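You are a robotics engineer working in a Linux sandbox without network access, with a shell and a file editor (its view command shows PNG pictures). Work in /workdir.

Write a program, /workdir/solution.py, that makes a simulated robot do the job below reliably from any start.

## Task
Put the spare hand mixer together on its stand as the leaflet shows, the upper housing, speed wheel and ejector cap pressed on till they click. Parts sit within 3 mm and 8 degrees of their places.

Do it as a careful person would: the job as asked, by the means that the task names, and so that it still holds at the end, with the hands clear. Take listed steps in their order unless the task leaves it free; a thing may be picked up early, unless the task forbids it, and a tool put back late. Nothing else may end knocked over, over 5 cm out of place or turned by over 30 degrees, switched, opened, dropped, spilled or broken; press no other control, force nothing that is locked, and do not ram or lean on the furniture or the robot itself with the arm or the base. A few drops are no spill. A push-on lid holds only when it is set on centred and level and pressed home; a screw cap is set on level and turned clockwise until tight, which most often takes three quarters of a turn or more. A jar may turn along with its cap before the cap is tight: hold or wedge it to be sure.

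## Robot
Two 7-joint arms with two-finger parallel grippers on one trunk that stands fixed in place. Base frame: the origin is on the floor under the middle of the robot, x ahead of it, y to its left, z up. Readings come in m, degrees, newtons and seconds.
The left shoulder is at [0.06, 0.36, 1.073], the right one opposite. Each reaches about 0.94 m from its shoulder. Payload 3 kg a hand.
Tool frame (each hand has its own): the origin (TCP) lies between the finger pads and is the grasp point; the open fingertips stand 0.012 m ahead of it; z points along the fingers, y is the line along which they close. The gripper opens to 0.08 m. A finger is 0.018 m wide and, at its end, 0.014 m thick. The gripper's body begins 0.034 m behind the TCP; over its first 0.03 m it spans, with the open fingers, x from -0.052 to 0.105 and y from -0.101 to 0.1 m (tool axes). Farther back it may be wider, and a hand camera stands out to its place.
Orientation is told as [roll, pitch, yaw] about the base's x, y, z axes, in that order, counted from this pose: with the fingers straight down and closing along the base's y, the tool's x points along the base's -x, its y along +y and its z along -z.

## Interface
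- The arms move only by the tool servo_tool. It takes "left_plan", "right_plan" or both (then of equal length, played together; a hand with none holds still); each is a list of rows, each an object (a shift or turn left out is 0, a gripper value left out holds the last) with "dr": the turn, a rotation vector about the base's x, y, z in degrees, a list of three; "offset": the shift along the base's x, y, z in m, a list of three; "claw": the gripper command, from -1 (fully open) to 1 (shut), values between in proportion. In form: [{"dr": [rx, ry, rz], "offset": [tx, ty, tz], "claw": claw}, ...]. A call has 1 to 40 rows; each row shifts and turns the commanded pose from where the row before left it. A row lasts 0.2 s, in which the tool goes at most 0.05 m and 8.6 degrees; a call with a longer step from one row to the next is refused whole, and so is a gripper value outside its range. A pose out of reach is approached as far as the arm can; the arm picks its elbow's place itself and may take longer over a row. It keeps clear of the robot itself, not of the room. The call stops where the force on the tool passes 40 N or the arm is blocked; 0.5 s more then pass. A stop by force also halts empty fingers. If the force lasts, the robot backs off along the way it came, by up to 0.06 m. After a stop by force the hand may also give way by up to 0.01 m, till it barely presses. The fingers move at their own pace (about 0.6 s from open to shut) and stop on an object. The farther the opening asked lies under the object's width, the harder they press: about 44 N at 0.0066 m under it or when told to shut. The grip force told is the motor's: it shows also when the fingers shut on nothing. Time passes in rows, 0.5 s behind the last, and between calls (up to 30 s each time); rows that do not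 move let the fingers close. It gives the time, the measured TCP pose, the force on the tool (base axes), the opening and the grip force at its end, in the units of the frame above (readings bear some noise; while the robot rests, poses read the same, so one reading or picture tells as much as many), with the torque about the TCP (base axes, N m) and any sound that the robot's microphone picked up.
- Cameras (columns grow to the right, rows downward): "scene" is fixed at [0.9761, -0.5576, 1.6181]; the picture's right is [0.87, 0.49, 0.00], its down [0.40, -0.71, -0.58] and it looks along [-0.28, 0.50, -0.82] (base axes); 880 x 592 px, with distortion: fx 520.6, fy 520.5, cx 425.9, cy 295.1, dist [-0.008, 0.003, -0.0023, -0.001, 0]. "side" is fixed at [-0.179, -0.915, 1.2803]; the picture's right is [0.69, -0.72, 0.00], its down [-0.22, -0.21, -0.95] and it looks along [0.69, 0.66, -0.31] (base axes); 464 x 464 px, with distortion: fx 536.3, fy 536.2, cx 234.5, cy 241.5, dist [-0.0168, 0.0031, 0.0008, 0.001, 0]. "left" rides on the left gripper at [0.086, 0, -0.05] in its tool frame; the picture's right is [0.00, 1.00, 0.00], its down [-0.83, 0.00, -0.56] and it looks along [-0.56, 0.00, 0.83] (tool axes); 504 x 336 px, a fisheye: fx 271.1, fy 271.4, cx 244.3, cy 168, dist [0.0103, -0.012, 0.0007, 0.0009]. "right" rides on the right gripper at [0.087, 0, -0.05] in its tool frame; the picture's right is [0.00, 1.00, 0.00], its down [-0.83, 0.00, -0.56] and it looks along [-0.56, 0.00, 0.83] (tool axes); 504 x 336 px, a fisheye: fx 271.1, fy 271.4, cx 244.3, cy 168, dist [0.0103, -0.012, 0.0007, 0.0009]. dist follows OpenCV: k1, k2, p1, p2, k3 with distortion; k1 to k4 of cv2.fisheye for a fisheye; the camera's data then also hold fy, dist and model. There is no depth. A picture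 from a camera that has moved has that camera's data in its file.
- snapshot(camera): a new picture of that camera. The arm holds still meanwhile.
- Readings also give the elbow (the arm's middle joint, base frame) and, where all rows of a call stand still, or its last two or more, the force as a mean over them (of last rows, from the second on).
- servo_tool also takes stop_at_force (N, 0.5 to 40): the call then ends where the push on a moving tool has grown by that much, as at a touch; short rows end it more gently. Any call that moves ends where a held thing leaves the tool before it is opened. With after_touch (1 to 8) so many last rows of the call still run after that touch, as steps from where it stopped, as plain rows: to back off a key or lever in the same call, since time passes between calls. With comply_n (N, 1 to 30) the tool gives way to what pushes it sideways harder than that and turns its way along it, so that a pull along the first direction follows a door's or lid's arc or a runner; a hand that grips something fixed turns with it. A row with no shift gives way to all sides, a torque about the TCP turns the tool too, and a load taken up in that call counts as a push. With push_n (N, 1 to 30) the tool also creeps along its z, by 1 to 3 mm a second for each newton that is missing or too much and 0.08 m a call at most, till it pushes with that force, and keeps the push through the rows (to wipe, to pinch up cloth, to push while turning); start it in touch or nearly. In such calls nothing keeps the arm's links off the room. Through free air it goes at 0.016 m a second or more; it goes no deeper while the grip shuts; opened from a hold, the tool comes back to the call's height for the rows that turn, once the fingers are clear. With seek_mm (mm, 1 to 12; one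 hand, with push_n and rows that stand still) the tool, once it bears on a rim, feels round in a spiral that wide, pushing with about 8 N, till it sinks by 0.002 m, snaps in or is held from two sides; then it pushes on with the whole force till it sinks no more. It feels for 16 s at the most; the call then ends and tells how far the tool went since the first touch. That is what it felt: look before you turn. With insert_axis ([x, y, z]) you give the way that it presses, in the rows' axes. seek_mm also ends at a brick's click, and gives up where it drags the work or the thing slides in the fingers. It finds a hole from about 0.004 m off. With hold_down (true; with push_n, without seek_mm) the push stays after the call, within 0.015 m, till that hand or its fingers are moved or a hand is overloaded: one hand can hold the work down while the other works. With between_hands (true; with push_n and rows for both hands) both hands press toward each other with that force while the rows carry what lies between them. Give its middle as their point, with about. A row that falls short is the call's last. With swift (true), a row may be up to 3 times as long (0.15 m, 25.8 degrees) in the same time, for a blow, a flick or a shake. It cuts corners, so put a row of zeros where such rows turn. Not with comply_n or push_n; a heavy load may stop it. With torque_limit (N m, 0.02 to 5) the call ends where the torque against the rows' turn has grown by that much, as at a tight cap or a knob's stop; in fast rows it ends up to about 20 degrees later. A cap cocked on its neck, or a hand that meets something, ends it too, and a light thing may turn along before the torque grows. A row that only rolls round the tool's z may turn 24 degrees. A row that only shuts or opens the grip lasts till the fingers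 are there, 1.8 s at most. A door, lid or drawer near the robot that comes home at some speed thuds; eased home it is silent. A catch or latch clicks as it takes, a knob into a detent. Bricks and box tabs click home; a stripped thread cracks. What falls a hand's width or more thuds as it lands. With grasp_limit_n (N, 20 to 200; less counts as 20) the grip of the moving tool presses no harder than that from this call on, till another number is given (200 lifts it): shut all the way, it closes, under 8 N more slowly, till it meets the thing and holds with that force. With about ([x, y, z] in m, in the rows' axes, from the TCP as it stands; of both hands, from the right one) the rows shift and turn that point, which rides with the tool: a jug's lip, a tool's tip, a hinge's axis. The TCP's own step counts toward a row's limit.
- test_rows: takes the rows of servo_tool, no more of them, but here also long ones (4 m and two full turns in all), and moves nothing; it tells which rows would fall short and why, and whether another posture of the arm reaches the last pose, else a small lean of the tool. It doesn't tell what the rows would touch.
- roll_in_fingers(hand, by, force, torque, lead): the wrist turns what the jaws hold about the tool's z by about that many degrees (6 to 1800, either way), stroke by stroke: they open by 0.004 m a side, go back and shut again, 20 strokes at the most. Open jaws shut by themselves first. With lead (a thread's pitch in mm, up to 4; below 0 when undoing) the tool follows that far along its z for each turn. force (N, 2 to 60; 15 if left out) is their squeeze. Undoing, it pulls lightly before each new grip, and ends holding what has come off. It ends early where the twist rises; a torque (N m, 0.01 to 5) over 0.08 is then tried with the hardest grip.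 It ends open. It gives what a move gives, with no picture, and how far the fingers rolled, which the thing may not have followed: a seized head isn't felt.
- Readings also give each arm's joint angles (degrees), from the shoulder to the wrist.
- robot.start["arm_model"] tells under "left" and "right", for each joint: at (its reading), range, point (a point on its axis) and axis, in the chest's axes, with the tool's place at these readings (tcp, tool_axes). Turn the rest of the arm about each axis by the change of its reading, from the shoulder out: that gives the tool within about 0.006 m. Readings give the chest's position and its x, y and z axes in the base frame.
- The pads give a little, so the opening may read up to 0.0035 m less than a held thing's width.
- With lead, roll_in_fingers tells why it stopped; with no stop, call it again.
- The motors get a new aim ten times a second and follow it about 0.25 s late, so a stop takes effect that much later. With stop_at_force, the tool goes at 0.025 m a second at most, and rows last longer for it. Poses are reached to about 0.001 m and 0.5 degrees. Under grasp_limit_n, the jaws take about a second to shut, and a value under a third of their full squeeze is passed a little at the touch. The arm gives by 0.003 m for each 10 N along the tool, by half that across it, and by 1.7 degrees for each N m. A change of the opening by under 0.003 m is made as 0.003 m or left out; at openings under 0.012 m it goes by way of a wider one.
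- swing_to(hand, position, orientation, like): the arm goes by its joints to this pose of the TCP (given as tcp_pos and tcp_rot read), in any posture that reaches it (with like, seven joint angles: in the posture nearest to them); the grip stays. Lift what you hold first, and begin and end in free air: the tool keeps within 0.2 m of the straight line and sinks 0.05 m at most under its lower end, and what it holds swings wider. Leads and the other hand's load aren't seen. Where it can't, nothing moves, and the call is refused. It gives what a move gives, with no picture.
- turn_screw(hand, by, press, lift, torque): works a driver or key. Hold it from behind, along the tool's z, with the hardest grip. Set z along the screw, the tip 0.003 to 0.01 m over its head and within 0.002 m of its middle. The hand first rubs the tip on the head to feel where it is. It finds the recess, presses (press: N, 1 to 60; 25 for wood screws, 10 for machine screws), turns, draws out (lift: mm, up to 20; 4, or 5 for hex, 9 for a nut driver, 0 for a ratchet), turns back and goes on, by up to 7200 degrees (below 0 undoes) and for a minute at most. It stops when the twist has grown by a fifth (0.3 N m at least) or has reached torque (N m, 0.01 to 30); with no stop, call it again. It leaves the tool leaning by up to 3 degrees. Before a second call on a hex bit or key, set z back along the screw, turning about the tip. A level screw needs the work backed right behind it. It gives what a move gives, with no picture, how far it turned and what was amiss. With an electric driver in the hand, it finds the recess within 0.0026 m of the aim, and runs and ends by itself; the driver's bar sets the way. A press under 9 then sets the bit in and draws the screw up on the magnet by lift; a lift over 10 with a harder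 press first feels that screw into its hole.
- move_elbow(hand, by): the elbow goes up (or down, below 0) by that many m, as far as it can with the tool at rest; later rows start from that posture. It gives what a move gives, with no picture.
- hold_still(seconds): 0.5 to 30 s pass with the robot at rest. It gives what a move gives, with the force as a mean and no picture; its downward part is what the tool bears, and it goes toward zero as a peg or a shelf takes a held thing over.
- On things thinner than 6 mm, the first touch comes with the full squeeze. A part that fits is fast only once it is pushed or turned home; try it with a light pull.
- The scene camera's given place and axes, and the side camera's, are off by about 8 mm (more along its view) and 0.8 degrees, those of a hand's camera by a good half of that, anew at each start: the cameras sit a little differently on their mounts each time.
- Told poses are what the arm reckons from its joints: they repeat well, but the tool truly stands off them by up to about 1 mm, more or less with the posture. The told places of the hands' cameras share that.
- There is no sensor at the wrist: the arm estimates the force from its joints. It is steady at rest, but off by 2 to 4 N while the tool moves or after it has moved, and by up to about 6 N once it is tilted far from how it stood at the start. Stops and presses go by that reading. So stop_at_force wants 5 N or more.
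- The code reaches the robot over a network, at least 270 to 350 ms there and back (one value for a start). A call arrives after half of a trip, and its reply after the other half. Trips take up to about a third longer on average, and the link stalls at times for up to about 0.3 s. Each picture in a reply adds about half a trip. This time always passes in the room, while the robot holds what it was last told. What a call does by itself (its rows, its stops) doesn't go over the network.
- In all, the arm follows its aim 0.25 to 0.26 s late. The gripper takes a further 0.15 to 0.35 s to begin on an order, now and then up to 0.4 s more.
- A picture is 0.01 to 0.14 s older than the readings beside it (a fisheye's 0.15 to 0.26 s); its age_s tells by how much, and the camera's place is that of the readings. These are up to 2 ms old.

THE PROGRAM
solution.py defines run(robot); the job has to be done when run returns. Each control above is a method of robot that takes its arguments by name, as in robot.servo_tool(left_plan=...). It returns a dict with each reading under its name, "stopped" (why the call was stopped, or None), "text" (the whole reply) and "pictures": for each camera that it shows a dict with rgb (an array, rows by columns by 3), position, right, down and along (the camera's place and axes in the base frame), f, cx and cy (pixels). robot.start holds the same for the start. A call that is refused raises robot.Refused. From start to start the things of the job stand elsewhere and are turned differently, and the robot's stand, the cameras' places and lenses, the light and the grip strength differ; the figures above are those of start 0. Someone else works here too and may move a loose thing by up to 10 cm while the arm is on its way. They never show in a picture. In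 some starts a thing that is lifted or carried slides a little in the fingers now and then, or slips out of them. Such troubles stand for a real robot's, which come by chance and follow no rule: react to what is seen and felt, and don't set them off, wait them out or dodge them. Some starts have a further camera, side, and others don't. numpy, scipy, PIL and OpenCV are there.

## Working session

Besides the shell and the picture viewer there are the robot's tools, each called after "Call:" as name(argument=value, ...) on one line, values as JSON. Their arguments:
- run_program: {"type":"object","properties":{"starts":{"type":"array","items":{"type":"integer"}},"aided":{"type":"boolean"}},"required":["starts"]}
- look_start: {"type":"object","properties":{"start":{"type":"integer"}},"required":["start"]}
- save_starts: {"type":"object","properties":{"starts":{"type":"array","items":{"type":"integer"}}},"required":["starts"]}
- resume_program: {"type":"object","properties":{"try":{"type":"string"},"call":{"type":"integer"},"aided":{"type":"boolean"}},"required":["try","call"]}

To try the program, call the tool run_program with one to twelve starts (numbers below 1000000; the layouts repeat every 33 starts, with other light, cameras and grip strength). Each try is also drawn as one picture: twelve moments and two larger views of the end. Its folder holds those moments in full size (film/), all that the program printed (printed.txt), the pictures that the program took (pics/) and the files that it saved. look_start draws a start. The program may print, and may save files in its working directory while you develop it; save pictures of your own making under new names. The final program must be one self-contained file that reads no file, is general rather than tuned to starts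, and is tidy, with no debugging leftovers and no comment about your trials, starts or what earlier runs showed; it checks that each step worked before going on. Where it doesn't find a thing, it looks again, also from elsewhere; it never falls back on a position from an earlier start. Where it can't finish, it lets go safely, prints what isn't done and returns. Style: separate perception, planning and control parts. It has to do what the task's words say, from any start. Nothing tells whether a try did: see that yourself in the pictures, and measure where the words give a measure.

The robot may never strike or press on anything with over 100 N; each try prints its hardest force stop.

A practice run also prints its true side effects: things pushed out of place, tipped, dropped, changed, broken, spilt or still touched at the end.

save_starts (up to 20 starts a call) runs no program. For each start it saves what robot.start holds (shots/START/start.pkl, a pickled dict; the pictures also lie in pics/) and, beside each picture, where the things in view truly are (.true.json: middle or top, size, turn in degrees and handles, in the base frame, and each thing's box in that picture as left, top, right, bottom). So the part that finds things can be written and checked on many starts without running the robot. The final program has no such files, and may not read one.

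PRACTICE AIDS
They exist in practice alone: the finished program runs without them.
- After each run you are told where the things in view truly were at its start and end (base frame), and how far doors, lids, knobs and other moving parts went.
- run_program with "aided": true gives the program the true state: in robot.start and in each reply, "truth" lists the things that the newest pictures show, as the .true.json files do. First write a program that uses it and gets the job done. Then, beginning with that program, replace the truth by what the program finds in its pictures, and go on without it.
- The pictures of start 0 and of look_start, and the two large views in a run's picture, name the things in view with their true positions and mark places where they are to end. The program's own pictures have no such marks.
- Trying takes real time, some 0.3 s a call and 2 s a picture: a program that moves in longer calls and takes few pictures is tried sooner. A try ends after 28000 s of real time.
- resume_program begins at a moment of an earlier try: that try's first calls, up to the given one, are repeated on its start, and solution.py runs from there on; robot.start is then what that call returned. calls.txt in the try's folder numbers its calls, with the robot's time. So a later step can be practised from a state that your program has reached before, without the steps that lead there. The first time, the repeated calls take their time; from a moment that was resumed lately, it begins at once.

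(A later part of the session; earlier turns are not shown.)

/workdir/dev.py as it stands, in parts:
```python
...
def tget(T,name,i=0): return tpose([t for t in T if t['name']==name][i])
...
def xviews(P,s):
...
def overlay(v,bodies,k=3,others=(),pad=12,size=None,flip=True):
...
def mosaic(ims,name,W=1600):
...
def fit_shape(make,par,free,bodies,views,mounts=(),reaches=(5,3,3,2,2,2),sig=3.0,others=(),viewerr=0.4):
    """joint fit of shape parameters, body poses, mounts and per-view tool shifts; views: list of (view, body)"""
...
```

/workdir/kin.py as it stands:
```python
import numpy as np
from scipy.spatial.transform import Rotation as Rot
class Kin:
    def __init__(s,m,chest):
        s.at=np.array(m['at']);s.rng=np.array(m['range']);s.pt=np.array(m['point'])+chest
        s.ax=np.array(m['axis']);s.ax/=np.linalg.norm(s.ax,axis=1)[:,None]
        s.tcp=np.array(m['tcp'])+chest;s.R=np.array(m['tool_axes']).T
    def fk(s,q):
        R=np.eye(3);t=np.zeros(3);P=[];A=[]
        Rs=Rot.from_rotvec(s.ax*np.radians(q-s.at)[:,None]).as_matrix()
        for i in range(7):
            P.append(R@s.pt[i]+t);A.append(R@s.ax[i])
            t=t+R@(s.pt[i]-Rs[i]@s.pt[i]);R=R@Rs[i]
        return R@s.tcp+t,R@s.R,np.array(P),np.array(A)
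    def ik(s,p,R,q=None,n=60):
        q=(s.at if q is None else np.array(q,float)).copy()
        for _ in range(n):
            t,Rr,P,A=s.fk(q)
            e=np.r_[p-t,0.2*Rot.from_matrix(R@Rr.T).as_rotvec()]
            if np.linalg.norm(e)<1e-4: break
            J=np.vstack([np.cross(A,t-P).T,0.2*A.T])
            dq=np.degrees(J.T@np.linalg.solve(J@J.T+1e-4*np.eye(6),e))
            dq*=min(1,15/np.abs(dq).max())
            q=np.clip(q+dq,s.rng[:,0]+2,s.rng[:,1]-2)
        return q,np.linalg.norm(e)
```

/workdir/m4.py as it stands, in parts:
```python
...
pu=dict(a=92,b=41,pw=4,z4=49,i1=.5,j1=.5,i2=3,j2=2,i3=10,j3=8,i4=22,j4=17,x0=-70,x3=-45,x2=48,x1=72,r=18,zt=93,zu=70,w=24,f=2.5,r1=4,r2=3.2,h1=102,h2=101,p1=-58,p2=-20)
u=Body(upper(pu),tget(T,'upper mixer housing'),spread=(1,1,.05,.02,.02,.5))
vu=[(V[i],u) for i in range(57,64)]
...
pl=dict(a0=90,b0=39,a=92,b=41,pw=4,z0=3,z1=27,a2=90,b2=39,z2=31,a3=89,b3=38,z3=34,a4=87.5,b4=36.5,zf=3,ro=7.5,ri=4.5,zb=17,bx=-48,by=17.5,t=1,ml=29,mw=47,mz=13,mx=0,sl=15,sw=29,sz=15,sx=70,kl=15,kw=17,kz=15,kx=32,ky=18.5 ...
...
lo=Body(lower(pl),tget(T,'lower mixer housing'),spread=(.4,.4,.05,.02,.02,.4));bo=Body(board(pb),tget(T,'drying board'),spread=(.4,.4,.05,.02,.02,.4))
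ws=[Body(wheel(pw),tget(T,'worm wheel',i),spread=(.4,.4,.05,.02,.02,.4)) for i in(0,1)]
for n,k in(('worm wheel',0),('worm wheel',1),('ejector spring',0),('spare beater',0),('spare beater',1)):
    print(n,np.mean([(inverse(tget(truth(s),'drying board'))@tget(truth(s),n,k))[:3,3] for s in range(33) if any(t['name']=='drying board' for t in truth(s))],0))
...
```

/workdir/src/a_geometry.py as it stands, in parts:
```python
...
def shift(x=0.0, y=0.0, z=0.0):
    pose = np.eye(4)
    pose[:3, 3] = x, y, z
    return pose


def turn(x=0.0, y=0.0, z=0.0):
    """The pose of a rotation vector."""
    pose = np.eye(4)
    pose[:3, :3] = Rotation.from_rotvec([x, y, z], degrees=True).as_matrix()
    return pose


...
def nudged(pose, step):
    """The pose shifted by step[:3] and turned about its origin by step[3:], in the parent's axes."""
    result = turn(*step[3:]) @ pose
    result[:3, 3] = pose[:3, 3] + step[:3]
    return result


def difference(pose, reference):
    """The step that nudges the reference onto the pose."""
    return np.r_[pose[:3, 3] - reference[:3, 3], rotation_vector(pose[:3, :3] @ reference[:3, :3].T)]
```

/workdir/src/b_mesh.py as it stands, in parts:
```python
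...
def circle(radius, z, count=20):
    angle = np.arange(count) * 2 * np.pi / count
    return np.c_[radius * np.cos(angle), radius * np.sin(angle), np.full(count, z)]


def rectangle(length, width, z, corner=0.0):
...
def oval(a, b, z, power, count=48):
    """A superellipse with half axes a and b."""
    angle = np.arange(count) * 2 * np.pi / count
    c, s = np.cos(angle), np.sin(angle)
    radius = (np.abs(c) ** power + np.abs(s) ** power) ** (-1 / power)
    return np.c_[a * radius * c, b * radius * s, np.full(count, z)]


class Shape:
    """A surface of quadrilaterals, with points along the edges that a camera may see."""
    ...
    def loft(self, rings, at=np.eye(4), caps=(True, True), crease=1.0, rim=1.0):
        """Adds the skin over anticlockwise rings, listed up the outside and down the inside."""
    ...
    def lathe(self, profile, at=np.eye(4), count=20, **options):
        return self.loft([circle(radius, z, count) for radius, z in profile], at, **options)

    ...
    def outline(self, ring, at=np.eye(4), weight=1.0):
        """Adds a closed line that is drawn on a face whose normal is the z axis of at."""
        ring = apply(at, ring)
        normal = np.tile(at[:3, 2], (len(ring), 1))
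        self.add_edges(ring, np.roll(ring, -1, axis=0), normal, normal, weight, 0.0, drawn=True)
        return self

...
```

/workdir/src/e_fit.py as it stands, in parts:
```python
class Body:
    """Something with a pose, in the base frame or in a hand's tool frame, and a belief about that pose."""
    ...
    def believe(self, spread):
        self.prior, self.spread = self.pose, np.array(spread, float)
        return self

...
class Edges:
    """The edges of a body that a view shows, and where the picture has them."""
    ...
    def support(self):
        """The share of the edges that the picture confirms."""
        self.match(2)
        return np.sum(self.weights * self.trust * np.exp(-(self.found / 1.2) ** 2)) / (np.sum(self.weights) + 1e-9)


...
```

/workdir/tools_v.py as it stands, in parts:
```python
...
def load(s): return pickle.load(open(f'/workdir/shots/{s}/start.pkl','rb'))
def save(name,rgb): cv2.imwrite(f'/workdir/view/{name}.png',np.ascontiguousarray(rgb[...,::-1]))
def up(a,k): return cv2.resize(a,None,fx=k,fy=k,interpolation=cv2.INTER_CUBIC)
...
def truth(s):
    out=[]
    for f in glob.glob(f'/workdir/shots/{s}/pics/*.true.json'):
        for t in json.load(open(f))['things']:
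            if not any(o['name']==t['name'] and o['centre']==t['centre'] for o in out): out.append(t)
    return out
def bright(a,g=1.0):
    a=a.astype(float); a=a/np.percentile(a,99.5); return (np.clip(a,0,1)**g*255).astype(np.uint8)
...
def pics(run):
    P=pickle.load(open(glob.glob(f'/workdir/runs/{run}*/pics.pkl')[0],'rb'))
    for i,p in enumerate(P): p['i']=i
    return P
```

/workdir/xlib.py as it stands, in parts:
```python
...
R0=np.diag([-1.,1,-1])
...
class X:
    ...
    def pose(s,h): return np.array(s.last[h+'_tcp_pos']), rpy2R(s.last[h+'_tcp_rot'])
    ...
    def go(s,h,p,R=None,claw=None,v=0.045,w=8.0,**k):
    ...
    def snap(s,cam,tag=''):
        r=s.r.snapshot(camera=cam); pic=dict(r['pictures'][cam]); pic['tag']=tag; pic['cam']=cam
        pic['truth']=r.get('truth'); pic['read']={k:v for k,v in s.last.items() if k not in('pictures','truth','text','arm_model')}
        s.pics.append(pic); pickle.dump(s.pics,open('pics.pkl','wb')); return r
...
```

View /workdir/view/a.png

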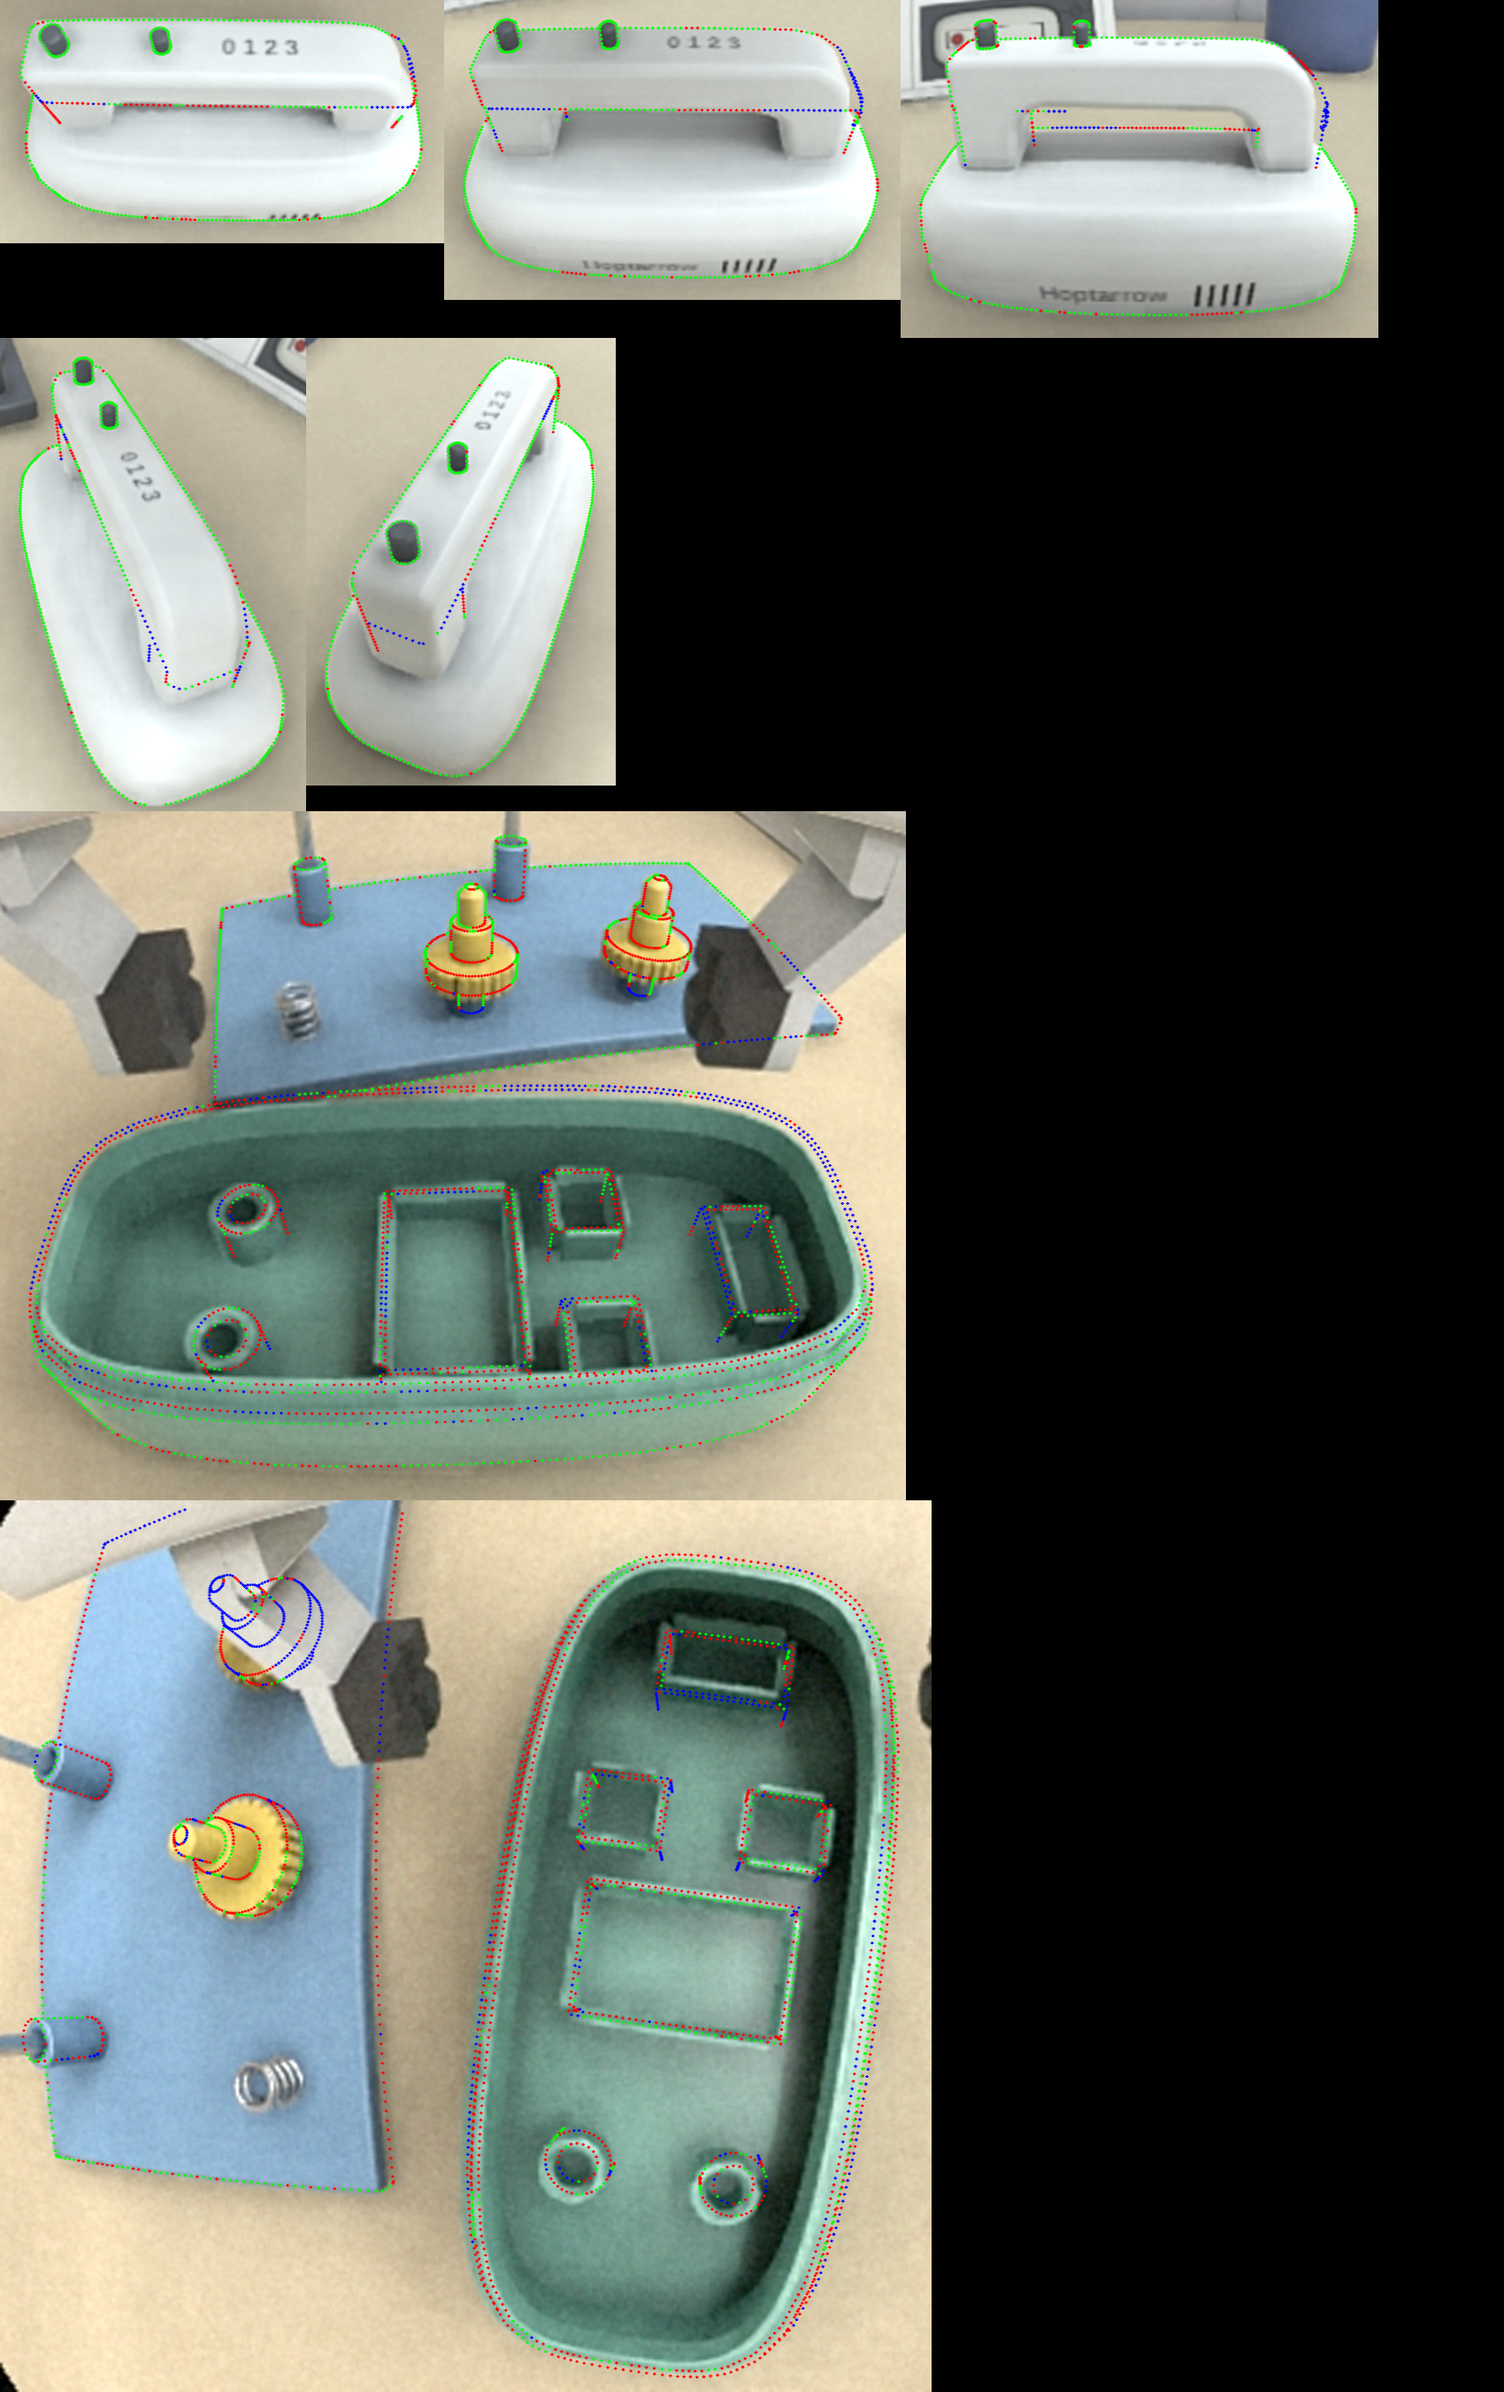

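```bash
cd /workdir; python3 - <<'E'
s=open('m4.py').read()
i=s.index('u=Body(upper');j=s.index('# left')
s=s[:i]+s[j:]
i=s.index('for n,k in((');s=s[:i]
s+='''
hand=Shape()
for y in(-1,1): hand.box(24,20,-45,14,shift(0,y*48))
hand.box(60,210,-80,-32)
for v in V: v.fixtures=[Body(hand,np.eye(4),v.hand)]
sl=[(V[i],lo) for i in range(11)];sw=[(V[i],w) for w in ws for i in(0,1,2,3,9,11,12)];sb=[(V[i],bo) for i in(0,1,2,3,4,5,6,7,8,9,10,11,12)]
M['left'].pose=nudged(M['left'].pose,np.array([4,-2,-4,-.5,-.7,0]))
fit(sb,[M['left']],reaches=(10,8,5,3,3),others=[lo,bo]+ws);print(difference(M['left'].pose,M['left'].prior))
pb=fit_shape(board,pb,['h','r','hs','x1','x2','y'],[bo],sb,[M['left']],others=[lo]+ws,viewerr=.2);print(difference(M['left'].pose,M['left'].prior),difference(bo.pose,bo.prior))
M['left'].believe((.3,.3,.3,.05,.05,.05));pickle.dump(M['left'].pose,open('mount15l.pkl','wb'))
pw=fit_shape(wheel,pw,list(pw),ws,sw,others=[lo],viewerr=.1,sig=1.5)
pl.update(z3=33,z2=30,z1=26,a2=89.5,b2=38.5,a3=88.5,b3=37.5,a4=87.5,b4=36.5,bx=-50,sx=72,ml=30,mw=48,zb=16)
for _ in range(2): pl=fit_shape(lower,pl,[k for k in pl if k not in('zf','z0')],[lo],sl,viewerr=.2,sig=1.5,reaches=(4,3,3,2,2))
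print(difference(lo.pose,lo.prior))
mosaic([overlay(V[i],[lo],k=3,pad=4) for i in(0,8)],'a',1000)
'''
open('m5.py','w').write(s)
E
python3 m5.py
```

```text
[ 4.99 -2.6  -6.95 -0.28 -0.9  -0.17]
h=7.29 r=6.96 hs=33.52(±0.2) x1=-70.26 x2=10.06 y=35.64(±0.2) | rms 0.23 terr [0.04 0.03 0.04]
[ 3.99 -1.77 -7.56 -0.21 -0.59  0.06] [ 0.49 -0.29 -0.01  0.   -0.   -0.44]
z0=11.99 rg=14.36 z1=19.61 rh=6.47 z2=31.03 rp=4.01 z3=41.80(±0.3) rt=2.17(±0.7) z4=43.53(±0.5) | rms 0.3 terr [0.01 0.01 0.01]
a0=89.72(±1.1) b0=38.26(±0.2) a=92.21 b=40.19 pw=4.06 z1=27.53 a2=87.94 b2=37.56 z2=32.70 a3=87.83 b3=37.58(±0.4) z3=32.66 a4=87.89 b4=36.19 ro=7.12 ri=4.70 zb=16.56 bx=-49.80 by=17.51 t=-0.11 ml=31.65 mw=49.69 mz=14.64 mx=-0.72 sl=13.78(±0.2) sw=31.75(±0.2) sz=15.63 sx=71.25 kl=17.70 kw=18.06 kz=14.57 kx=32.82 ky=18.57 | rms 0.34 terr [0.21 0.13 0.07]
a0=89.36(±1.2) b0=38.18(±0.2) a=92.21 b=40.12 pw=4.05 z1=27.48 a2=88.22 b2=37.33 z2=31.63(±0.6) a3=87.69 b3=37.61 z3=32.84 a4=87.79 b4=36.16 ro=7.04 ri=4.77 zb=16.62 bx=-49.69 by=17.54 t=-0.16 ml=31.70 mw=49.66 mz=14.60 mx=-0.68 sl=13.75 sw=31.76(±0.2) sz=15.61 sx=71.25 kl=17.75 kw=18.03 kz=14.56 kx=32.86 ky=18.51 | rms 0.33 terr [0.2  0.11 0.07]
[-0.29 -0.59  0.01 -0.01 -0.01 -0.4 ]
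```

View /workdir/view/a.png

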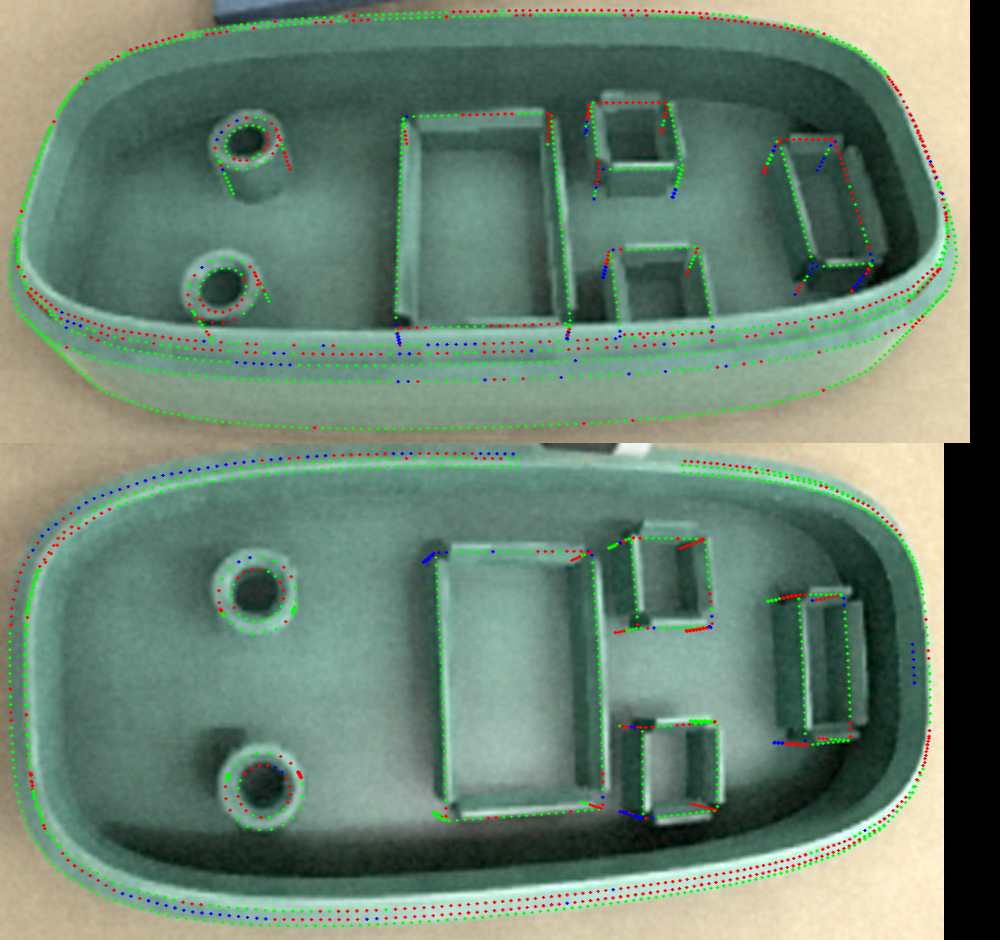

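```bash
cd /workdir; cat > body.py <<'E'
def view_pose(target,dist,az,el):
    R=Rot.from_euler('z',az,degrees=True).as_matrix()@Rot.from_euler('y',el-55.8,degrees=True).as_matrix()@R0
    c=np.array(target)-R@np.array([-0.562,0,0.827])*dist
    return c-R@np.array([0.0865,0,-0.05]),R
def run(robot):
    x=X(robot)
    K={h:Kin(robot.start['arm_model'][h],np.array(robot.start['chest position'])) for h in ('left','right')}
    T=robot.start['truth']
    def show(t,h='right'): r=x.last; print(t,r['clock'],r[h+'_tcp_pos'],r[h+'_tcp_rot'],r[h+'_contact_force'],r[h+'_gripper_width'],r[h+'_finger_force'],r[h+'_joint angles'][3])
    x.go('left',[0.55,0.42,0.95],[0,0,0]); x.go('right',[0.62,-0.2,0.95],[0,0,0])
    for p in ([0.77,-0.04,0.86],[0.77,-0.04,0.83],[0.62,-0.3,0.85]):
        x.go('right',p,[0,0,0]); show(p)
        for i in range(5): x.last=robot.hold_still(seconds=0.5); show('hold')
        for i in range(3): x.last=robot.servo_tool(right_plan=[dict(offset=[0,0,0])]); show('zero')
        for i in range(3): x.last=robot.servo_tool(right_plan=[dict(offset=[0.0003,0,0])]); show('0.3')
    x.go('left',[0.75,0.43,0.83],[0,0,0]); x.go('right',[0.72,-0.58,0.95],[0,0,0]);x.go('right',[0.72,-0.58,0.83],[0,0,0])
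    for c in (-1,-0.5,0,0.4,0.7,1):
        x.last=robot.servo_tool(right_plan=[dict(claw=c)],left_plan=[dict(claw=c)]); show(c); x.last=robot.hold_still(seconds=0.5);show(c,'left')
        x.snap('right',f'f{c}');x.snap('left',f'f{c}')
    x.last=robot.servo_tool(right_plan=[dict(claw=-1)],left_plan=[dict(claw=-1)])
    def tour(h,name,c,d,views):
        for az,el in views:
            p,R=view_pose(c,d,az,el)
            q,e=K[h].ik(p,R,x.last[h+'_joint angles'])
            if e>1e-3 or q[3]<36: print('skip',name,az,el,e,q[3]); continue
            p0,_=x.pose(h)
            x.go(h,[p0[0],p0[1],max(p0[2],0.9)])
            x.go(h,[p[0],p[1],max(p[2],0.9)],R)
            x.go(h,p,R); x.last=robot.hold_still(seconds=1.5)
            x.snap(h,f'{name}|{az}|{el}')
    def th(n,i=0): return np.array([t for t in T if t['name']==n][i]['centre'])
    x.go('right',[0.72,-0.58,0.95]);x.go('right',[0.62,-0.2,0.95]);x.go('left',[0.7,0.43,0.95])
    tour('right','stand',th('mixer stand'),0.16,[(0,56),(0,30),(70,56),(70,75),(110,56),(-70,56),(-70,35)])
    x.go('right',[0.6,-0.3,0.98],[0,0,0])
    tour('left','lower',th('lower mixer housing'),0.14,[(0,80),(0,56),(0,30),(70,56),(-90,35),(-90,56),(-90,85),(-140,60)])
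    x.go('left',x.pose('left')[0]+[0,0,0.1]);x.go('left',[0.6,0.2,0.98],[0,0,0])
    tour('left','board',th('worm wheel'),0.16,[(0,56),(0,30),(-50,40),(40,40)])
E
cat xlib.py kin.py body.py > solution.py
```

```text
(no output)
```

Call:
run_program(starts=[22], aided=true)

```text
start 22: the program ran to its end; ended at 217 s after 152 calls; force stops 0; side effects: none; picture: runs/007_start22/film.png
truly, at the start (base frame, m): lower mixer housing middle [0.622, 0.17, 0.757], turned -81.0 degrees; worm wheel middle [0.759, 0.19, 0.77], turned -89.0 degrees; brush holder middle [0.644, -0.285, 0.758], turned -121.0 degrees; spare beater middle [0.835, 0.237, 0.819], turned -89.0 degrees; worm wheel middle [0.76, 0.13, 0.77], turned -89.0 degrees; brush holder middle [0.608, -0.284, 0.758], turned -71.0 degrees; spare beater middle [0.837, 0.157, 0.819], turned -89.0 degrees; mixer motor middle [0.634, -0.036, 0.758], turned -111.0 degrees; speed switch middle [0.653, -0.481, 0.759], turned -107.0 degrees; ejector yoke middle [0.617, -0.237, 0.752], turned -58.0 degrees; ejector spring middle [0.758, 0.245, 0.756], turned -89.0 degrees; upper mixer housing middle [0.828, -0.399, 0.791], turned -79.0 degrees; speed wheel middle [0.74, -0.337, 0.747], turned -86.0 degrees; ejector cap middle [0.746, -0.268, 0.749], turned -53.0 degrees; drying board middle [0.8, 0.166, 0.756], turned -89.0 degrees; mixer stand middle [0.764, -0.106, 0.763], turned -90.0 degrees
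truly, at the end (base frame, m): lower mixer housing middle [0.622, 0.17, 0.757], turned -81.0 degrees; worm wheel middle [0.759, 0.19, 0.77], turned -89.0 degrees; brush holder middle [0.644, -0.285, 0.758], turned -121.0 degrees; spare beater middle [0.835, 0.237, 0.819], turned -89.0 degrees; worm wheel middle [0.76, 0.13, 0.77], turned -89.0 degrees; brush holder middle [0.608, -0.284, 0.758], turned -71.0 degrees; spare beater middle [0.837, 0.157, 0.819], turned -89.0 degrees; mixer motor middle [0.634, -0.036, 0.758], turned -111.0 degrees; speed switch middle [0.653, -0.481, 0.759], turned -107.0 degrees; ejector yoke middle [0.617, -0.237, 0.752], turned -58.0 degrees; ejector spring middle [0.758, 0.245, 0.756], turned -89.0 degrees; upper mixer housing middle [0.828, -0.399, 0.791], turned -79.0 degrees; speed wheel middle [0.74, -0.337, 0.747], turned -86.0 degrees; ejector cap middle [0.746, -0.268, 0.749], turned -53.0 degrees; drying board middle [0.8, 0.166, 0.756], turned -89.0 degrees; mixer stand middle [0.764, -0.106, 0.763], turned -90.0 degrees
58.6
zero 29.4 [0.7703, -0.0404, 0.8299] [0.0, 0.0, 0.0] [0.0, 1.2, -0.1] 0.0801 0.0 58.6
0.3 30.5 [0.7703, -0.0404, 0.8299] [0.0, 0.0, 0.0] [-0.1, 1.3, -0.1] 0.0801 0.1 58.6
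0.3 31.6 [0.7703, -0.0404, 0.8299] [0.0, 0.0, 0.0] [0.0, 1.3, -0.1] 0.0801 0.0 58.7
0.3 32.6 [0.771, -0.0401, 0.8299] [0.0, 0.0, 0.0] [0.1, 1.0, -0.3] 0.0801 0.2 58.1
[0.62, -0.3, 0.85] 34.8 [0.6193, -0.2997, 0.85] [0.2, -0.2, 0.1] [1.6, 2.6, 1.2] 0.0801 0.1 124.8
hold 36.2 [0.6197, -0.2998, 0.8502] [0.0, 0.0, 0.0] [0.8, 1.9, 1.5] 0.0801 0.0 124.6
hold 37.5 [0.6197, -0.2998, 0.8502] [0.0, 0.0, 0.0] [0.8, 1.9, 1.5] 0.0801 0.0 124.6
hold 38.9 [0.6196, -0.2998, 0.8502] [0.0, 0.0, 0.0] [0.8, 1.9, 1.6] 0.0801 0.1 124.6
hold 40.2 [0.6197, -0.2998, 0.8502] [0.0, 0.0, 0.0] [0.8, 1.9, 1.6] 0.0801 0.1 124.6
hold 41.6 [0.6196, -0.2998, 0.8502] [0.0, 0.0, 0.0] [0.7, 1.9, 1.5] 0.0801 0.2 124.6
zero 42.6 [0.6197, -0.2998, 0.8502] [0.0, 0.0, 0.0] [0.8, 1.9, 1.5] 0.0801 0.1 124.6
zero 43.8 [0.6197, -0.2998, 0.8502] [0.0, 0.0, 0.0] [0.8, 2.0, 1.5] 0.0801 0.1 124.6
zero 44.8 [0.6197, -0.2998, 0.8502] [0.0, 0.0, 0.0] [0.7, 1.9, 1.5] 0.0801 0.1 124.6
0.3 45.9 [0.6197, -0.2998, 0.8502] [0.0, 0.0, 0.0] [0.8, 1.9, 1.5] 0.0801 0.1 124.6
0.3 46.9 [0.6203, -0.2998, 0.8501] [0.0, 0.0, 0.0] [0.1, 1.5, 1.7] 0.0801 0.2 124.4
0.3 48.0 [0.6204, -0.2998, 0.8502] [0.0, 0.0, 0.0] [0.1, 1.5, 1.6] 0.0801 0.1 124.4
-1 54.8 [0.7199, -0.5799, 0.8292] [0.0, 0.0, 0.0] [0.7, 0.3, 0.8] 0.0801 0.0 91.4
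-1 56.1 [0.75, 0.4295, 0.83] [0.0, 0.0, 0.0] [-0.7, -2.1, 1.5] 0.0801 0.1 92.1
-0.5 58.5 [0.7199, -0.5799, 0.8292] [0.0, 0.0, 0.0] [0.6, 0.3, 0.8] 0.0601 0.1 91.4
-0.5 60.0 [0.75, 0.4295, 0.83] [0.0, 0.0, 0.0] [-0.6, -2.0, 1.7] 0.0601 0.0 92.1
0 62.4 [0.7199, -0.5799, 0.8292] [0.0, 0.0, 0.0] [0.5, 0.4, 0.8] 0.04 0.1 91.4
0 63.8 [0.75, 0.4294, 0.83] [0.0, 0.0, 0.1] [-0.5, -2.1, 1.5] 0.04 0.0 92.1
0.4 66.2 [0.7199, -0.5799, 0.8292] [0.0, 0.0, 0.0] [0.5, 0.4, 0.9] 0.0239 0.0 91.4
0.4 67.5 [0.75, 0.4294, 0.83] [0.0, 0.0, 0.0] [-0.5, -2.0, 1.6] 0.0239 0.0 92.1
0.7 70.0 [0.7199, -0.5798, 0.8292] [0.0, 0.0, 0.0] [0.6, 0.3, 0.9] 0.012 0.0 91.4
0.7 71.4 [0.75, 0.4295, 0.83] [0.0, 0.0, 0.0] [-0.8, -2.1, 1.6] 0.012 0.0 92.1
1 73.7 [0.7199, -0.5798, 0.8292] [0.0, 0.0, 0.0] [0.7, 0.4, 0.9] 0.0 25.4 91.4
1 75.0 [0.75, 0.4295, 0.83] [0.0, 0.0, 0.0] [-0.6, -2.2, 1.6] 0.0 24.4 92.1
skip stand 70 75 0.004742719133558304 21.909242226685997
skip stand -70 56 0.12346778180944225 68.8898945402668
skip stand -70 35 0.09839842040066535 65.64230906017507
```

```bash
cd /workdir; head -20 runs/007*/printed.txt; python3 -c "
from dev import *
P=pics('007');print([(p['i'],p['tag']) for p in P])
ims=[up(bright(P[i]['rgb'],0.6)[205:,20:470][::-1,::-1],3) for i in (0,4,10)]
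save('a',np.vstack(ims))
"
```

```text
[0.77, -0.04, 0.86] 5.6 [0.7702, -0.0406, 0.8611] [-0.1, 0.1, -0.1] [0.8, 0.7, 0.3] 0.0801 0.1 58.8
hold 6.9 [0.7703, -0.0406, 0.8601] [0.0, 0.0, 0.0] [1.1, 0.6, 0.7] 0.0801 0.1 59.3
hold 8.2 [0.7703, -0.0406, 0.86] [0.0, 0.0, 0.0] [1.1, 0.5, 0.7] 0.0801 0.1 59.3
hold 9.6 [0.7703, -0.0406, 0.86] [0.0, 0.0, 0.0] [1.1, 0.6, 0.6] 0.0801 0.1 59.3
hold 11.0 [0.7703, -0.0406, 0.86] [0.0, 0.0, 0.0] [1.2, 0.5, 0.8] 0.0801 0.0 59.3
hold 12.3 [0.7703, -0.0406, 0.86] [0.0, 0.0, 0.0] [1.0, 0.6, 0.7] 0.0801 0.0 59.3
zero 13.3 [0.7703, -0.0406, 0.86] [0.0, 0.0, 0.0] [1.1, 0.7, 0.8] 0.0801 0.1 59.3
zero 14.3 [0.7703, -0.0406, 0.86] [0.0, 0.0, 0.0] [1.1, 0.6, 0.7] 0.0801 0.0 59.3
zero 15.3 [0.7703, -0.0406, 0.86] [0.0, 0.0, 0.0] [1.0, 0.7, 0.6] 0.0801 0.0 59.3
0.3 16.3 [0.7703, -0.0406, 0.86] [0.0, 0.0, 0.0] [1.0, 0.7, 0.6] 0.0801 0.0 59.3
0.3 17.3 [0.771, -0.0405, 0.8599] [0.0, 0.0, 0.0] [0.1, 0.5, 0.8] 0.0801 0.1 58.8
0.3 18.3 [0.7711, -0.0405, 0.8601] [0.0, 0.0, 0.0] [0.1, 0.6, 0.9] 0.0801 0.0 58.8
[0.77, -0.04, 0.83] 19.5 [0.7702, -0.0405, 0.8296] [0.0, 0.0, 0.0] [-0.1, 1.2, -0.4] 0.0801 0.0 58.6
hold 20.9 [0.7703, -0.0404, 0.8299] [0.0, 0.0, 0.0] [0.1, 1.2, -0.1] 0.0801 0.0 58.6
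hold 22.2 [0.7703, -0.0404, 0.8299] [0.0, 0.0, 0.0] [0.0, 1.3, -0.2] 0.0801 0.1 58.6
hold 23.6 [0.7703, -0.0404, 0.8299] [0.0, 0.0, 0.0] [0.0, 1.3, -0.1] 0.0801 0.1 58.6
hold 24.9 [0.7703, -0.0404, 0.8299] [0.0, 0.0, 0.0] [0.0, 1.3, 0.0] 0.0801 0.1 58.6
hold 26.2 [0.7703, -0.0404, 0.8299] [0.0, 0.0, 0.0] [-0.1, 1.3, -0.1] 0.0801 0.1 58.6
zero 27.2 [0.7703, -0.0404, 0.8299] [0.0, 0.0, 0.0] [-0.1, 1.2, -0.1] 0.0801 0.0 58.6
zero 28.4 [0.7703, -0.0404, 0.8299] [0.0, 0.0, 0.0] [-0.1, 1.2, 0.0] 0.0801 0.0 58.6
[(0, 'f-1'), (1, 'f-1'), (2, 'f-0.5'), (3, 'f-0.5'), (4, 'f0'), (5, 'f0'), (6, 'f0.4'), (7, 'f0.4'), (8, 'f0.7'), (9, 'f0.7'), (10, 'f1'), (11, 'f1'), (12, 'stand|0|56'), (13, 'stand|0|30'), (14, 'stand|70|56'), (15, 'stand|110|56'), (16, 'lower|0|80'), (17, 'lower|0|56'), (18, 'lower|0|30'), (19, 'lower|70|56'), (20, 'lower|-90|35'), (21, 'lower|-90|56'), (22, 'lower|-90|85'), (23, 'lower|-140|60'), (24, 'board|0|56'), (25, 'board|0|30'), (26, 'board|-50|40'), (27, 'board|40|40')]
```

View /workdir/view/a.png

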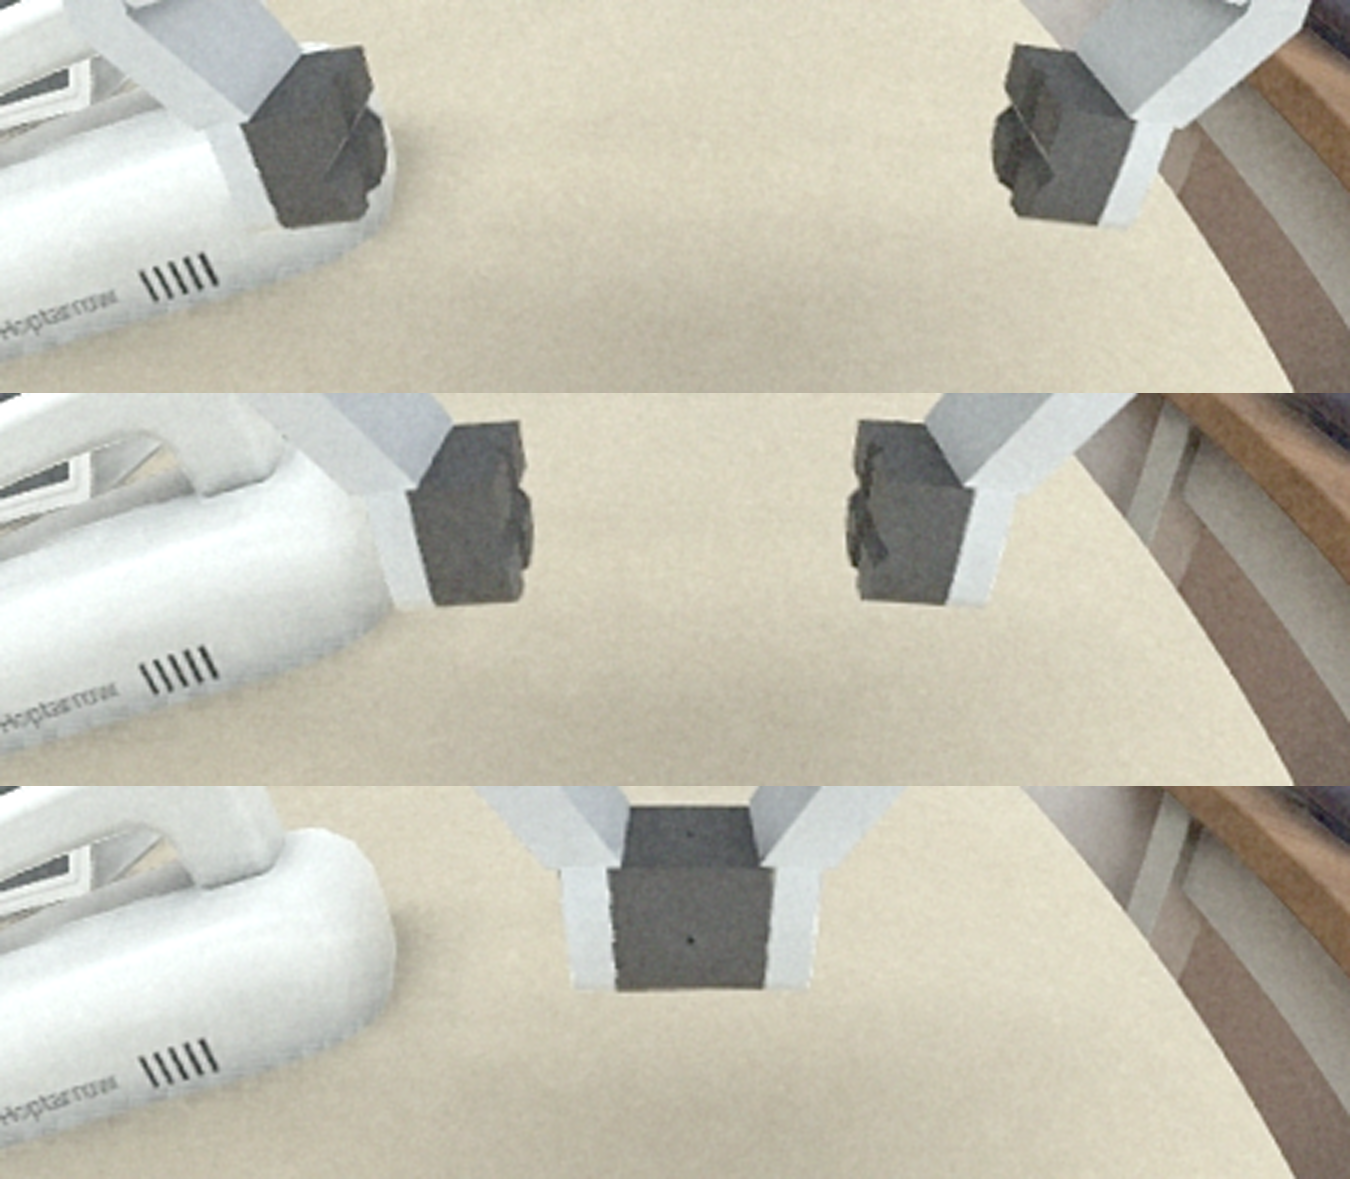

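```bash
cd /workdir; cat > m6.py <<'E'
from dev import *
from types import SimpleNamespace as NS
P=pics('007');T=truth(22);V,M=xviews(P,22)
def stand():
    s=Shape(2.5).box(256,112,1,20,fillet=2.5,crease=0)
    s.loft([oval(95,44,20,4),oval(97,46,28,4),oval(95,44,28,4),oval(93,42,20,4)],shift(-16),caps=(False,False))
    for y in (-1,1): s.lathe([(9,20),(9,45.6),(5.4,45.6),(3.5,43.6),(3.5,20)],shift(102,y*28),caps=(False,False)).outline(circle(3.5,43.6),shift(102,y*28)).outline(circle(9,20),shift(102,y*28))
    return s
def finger(p):
    p=NS(**p);s=Shape(1.0)
    s.box(2*p.a,p.y1-p.y0,p.z0,p.z1,shift(p.x,(p.y0+p.y1)/2),crease=0.0)
    s.outline(np.array([[-p.z0,p.y1,0],[-p.z1,p.y1b,0]]),shift(p.x+p.a)@turn(y=90),weight=.5)
    s.loft([rectangle(2*p.a,p.t0,p.z0)+[0,p.t0/2,0],rectangle(2*p.a,p.t1,p.z1)+[0,p.t1/2,0]],shift(p.x,p.y1),crease=0,rim=0)
    s.loft([rectangle(21,10,-34)+[0,22,0],rectangle(2*p.a,6,p.z0)+[0,p.y1+3,0]],shift(p.x),crease=0,rim=0)
    return s
pf=dict(a=8.8,y0=0,y1=8.5,y1b=8.5,z0=-5.5,z1=12,x=0,t0=5.5,t1=5.5)
def fingers(v,sh): return [Body(sh,turn(z=a)@shift(0,v.opening/2),v.hand,spread=[1e-3]*6) for a in(0,180)]
if __name__=='__main__':
    b=Body(stand(),tget(T,'mixer stand'),spread=(.5,.5,.3,.05,.05,.1))
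    fit([(V[i],b) for i in range(12,16)],[M['right'],b],reaches=(14,10,8,5,3,2,2));print(difference(M['right'].pose,M['right'].prior),difference(b.pose,b.prior),[round(Edges(V[i],b).support(),2) for i in range(12,16)])
    sh=finger(pf);S=[(V[i],f) for i in range(0,12,2) for f in fingers(V[i],sh)]
    pf=fit_shape(finger,pf,['a','y0','y1','y1b','z0','z1'],[f for _,f in S],S,reaches=(6,4,3,2,2))
    ims=[overlay(V[i],[f for v,f in S if v is V[i]],k=4) for i in (0,6)]
    P6=pics('006');V6,M6=xviews(P6,15);M6['right'].pose=pickle.load(open('mount15r.pkl','rb'));M6['left'].pose=pickle.load(open('mount15l.pkl','rb'))
    for idx in ((31,36,42,48,50,57),(0,3,8,9,10,6)):
        S=[(V6[i],f) for i in idx for f in fingers(V6[i],sh)]
        fit_shape(finger,pf,['y1','y1b','z0','z1','x'],[f for _,f in S],S,reaches=(6,4,3,2,2))
    mosaic(ims,'a',1300)
E
python3 m6.py
```

```text
[-1.07  0.55  6.75 -0.7  -0.23 -0.31] [ 0.21 -1.1  -0.25  0.02  0.01 -0.01] [np.float64(0.67), np.float64(0.61), np.float64(0.67), np.float64(0.67)]
a=7.95 y0=-1.05 y1=9.01 y1b=8.85 z0=-5.87 z1=10.51 | rms 0.3 terr [0. 0. 0.]
y1=9.45 y1b=11.24(±0.2) z0=-6.20 z1=9.95 x=0.09 | rms 0.38 terr [0. 0. 0.]
y1=9.01 y1b=8.99 z0=-6.46 z1=9.57 x=0.24 | rms 0.29 terr [0. 0. 0.]
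```

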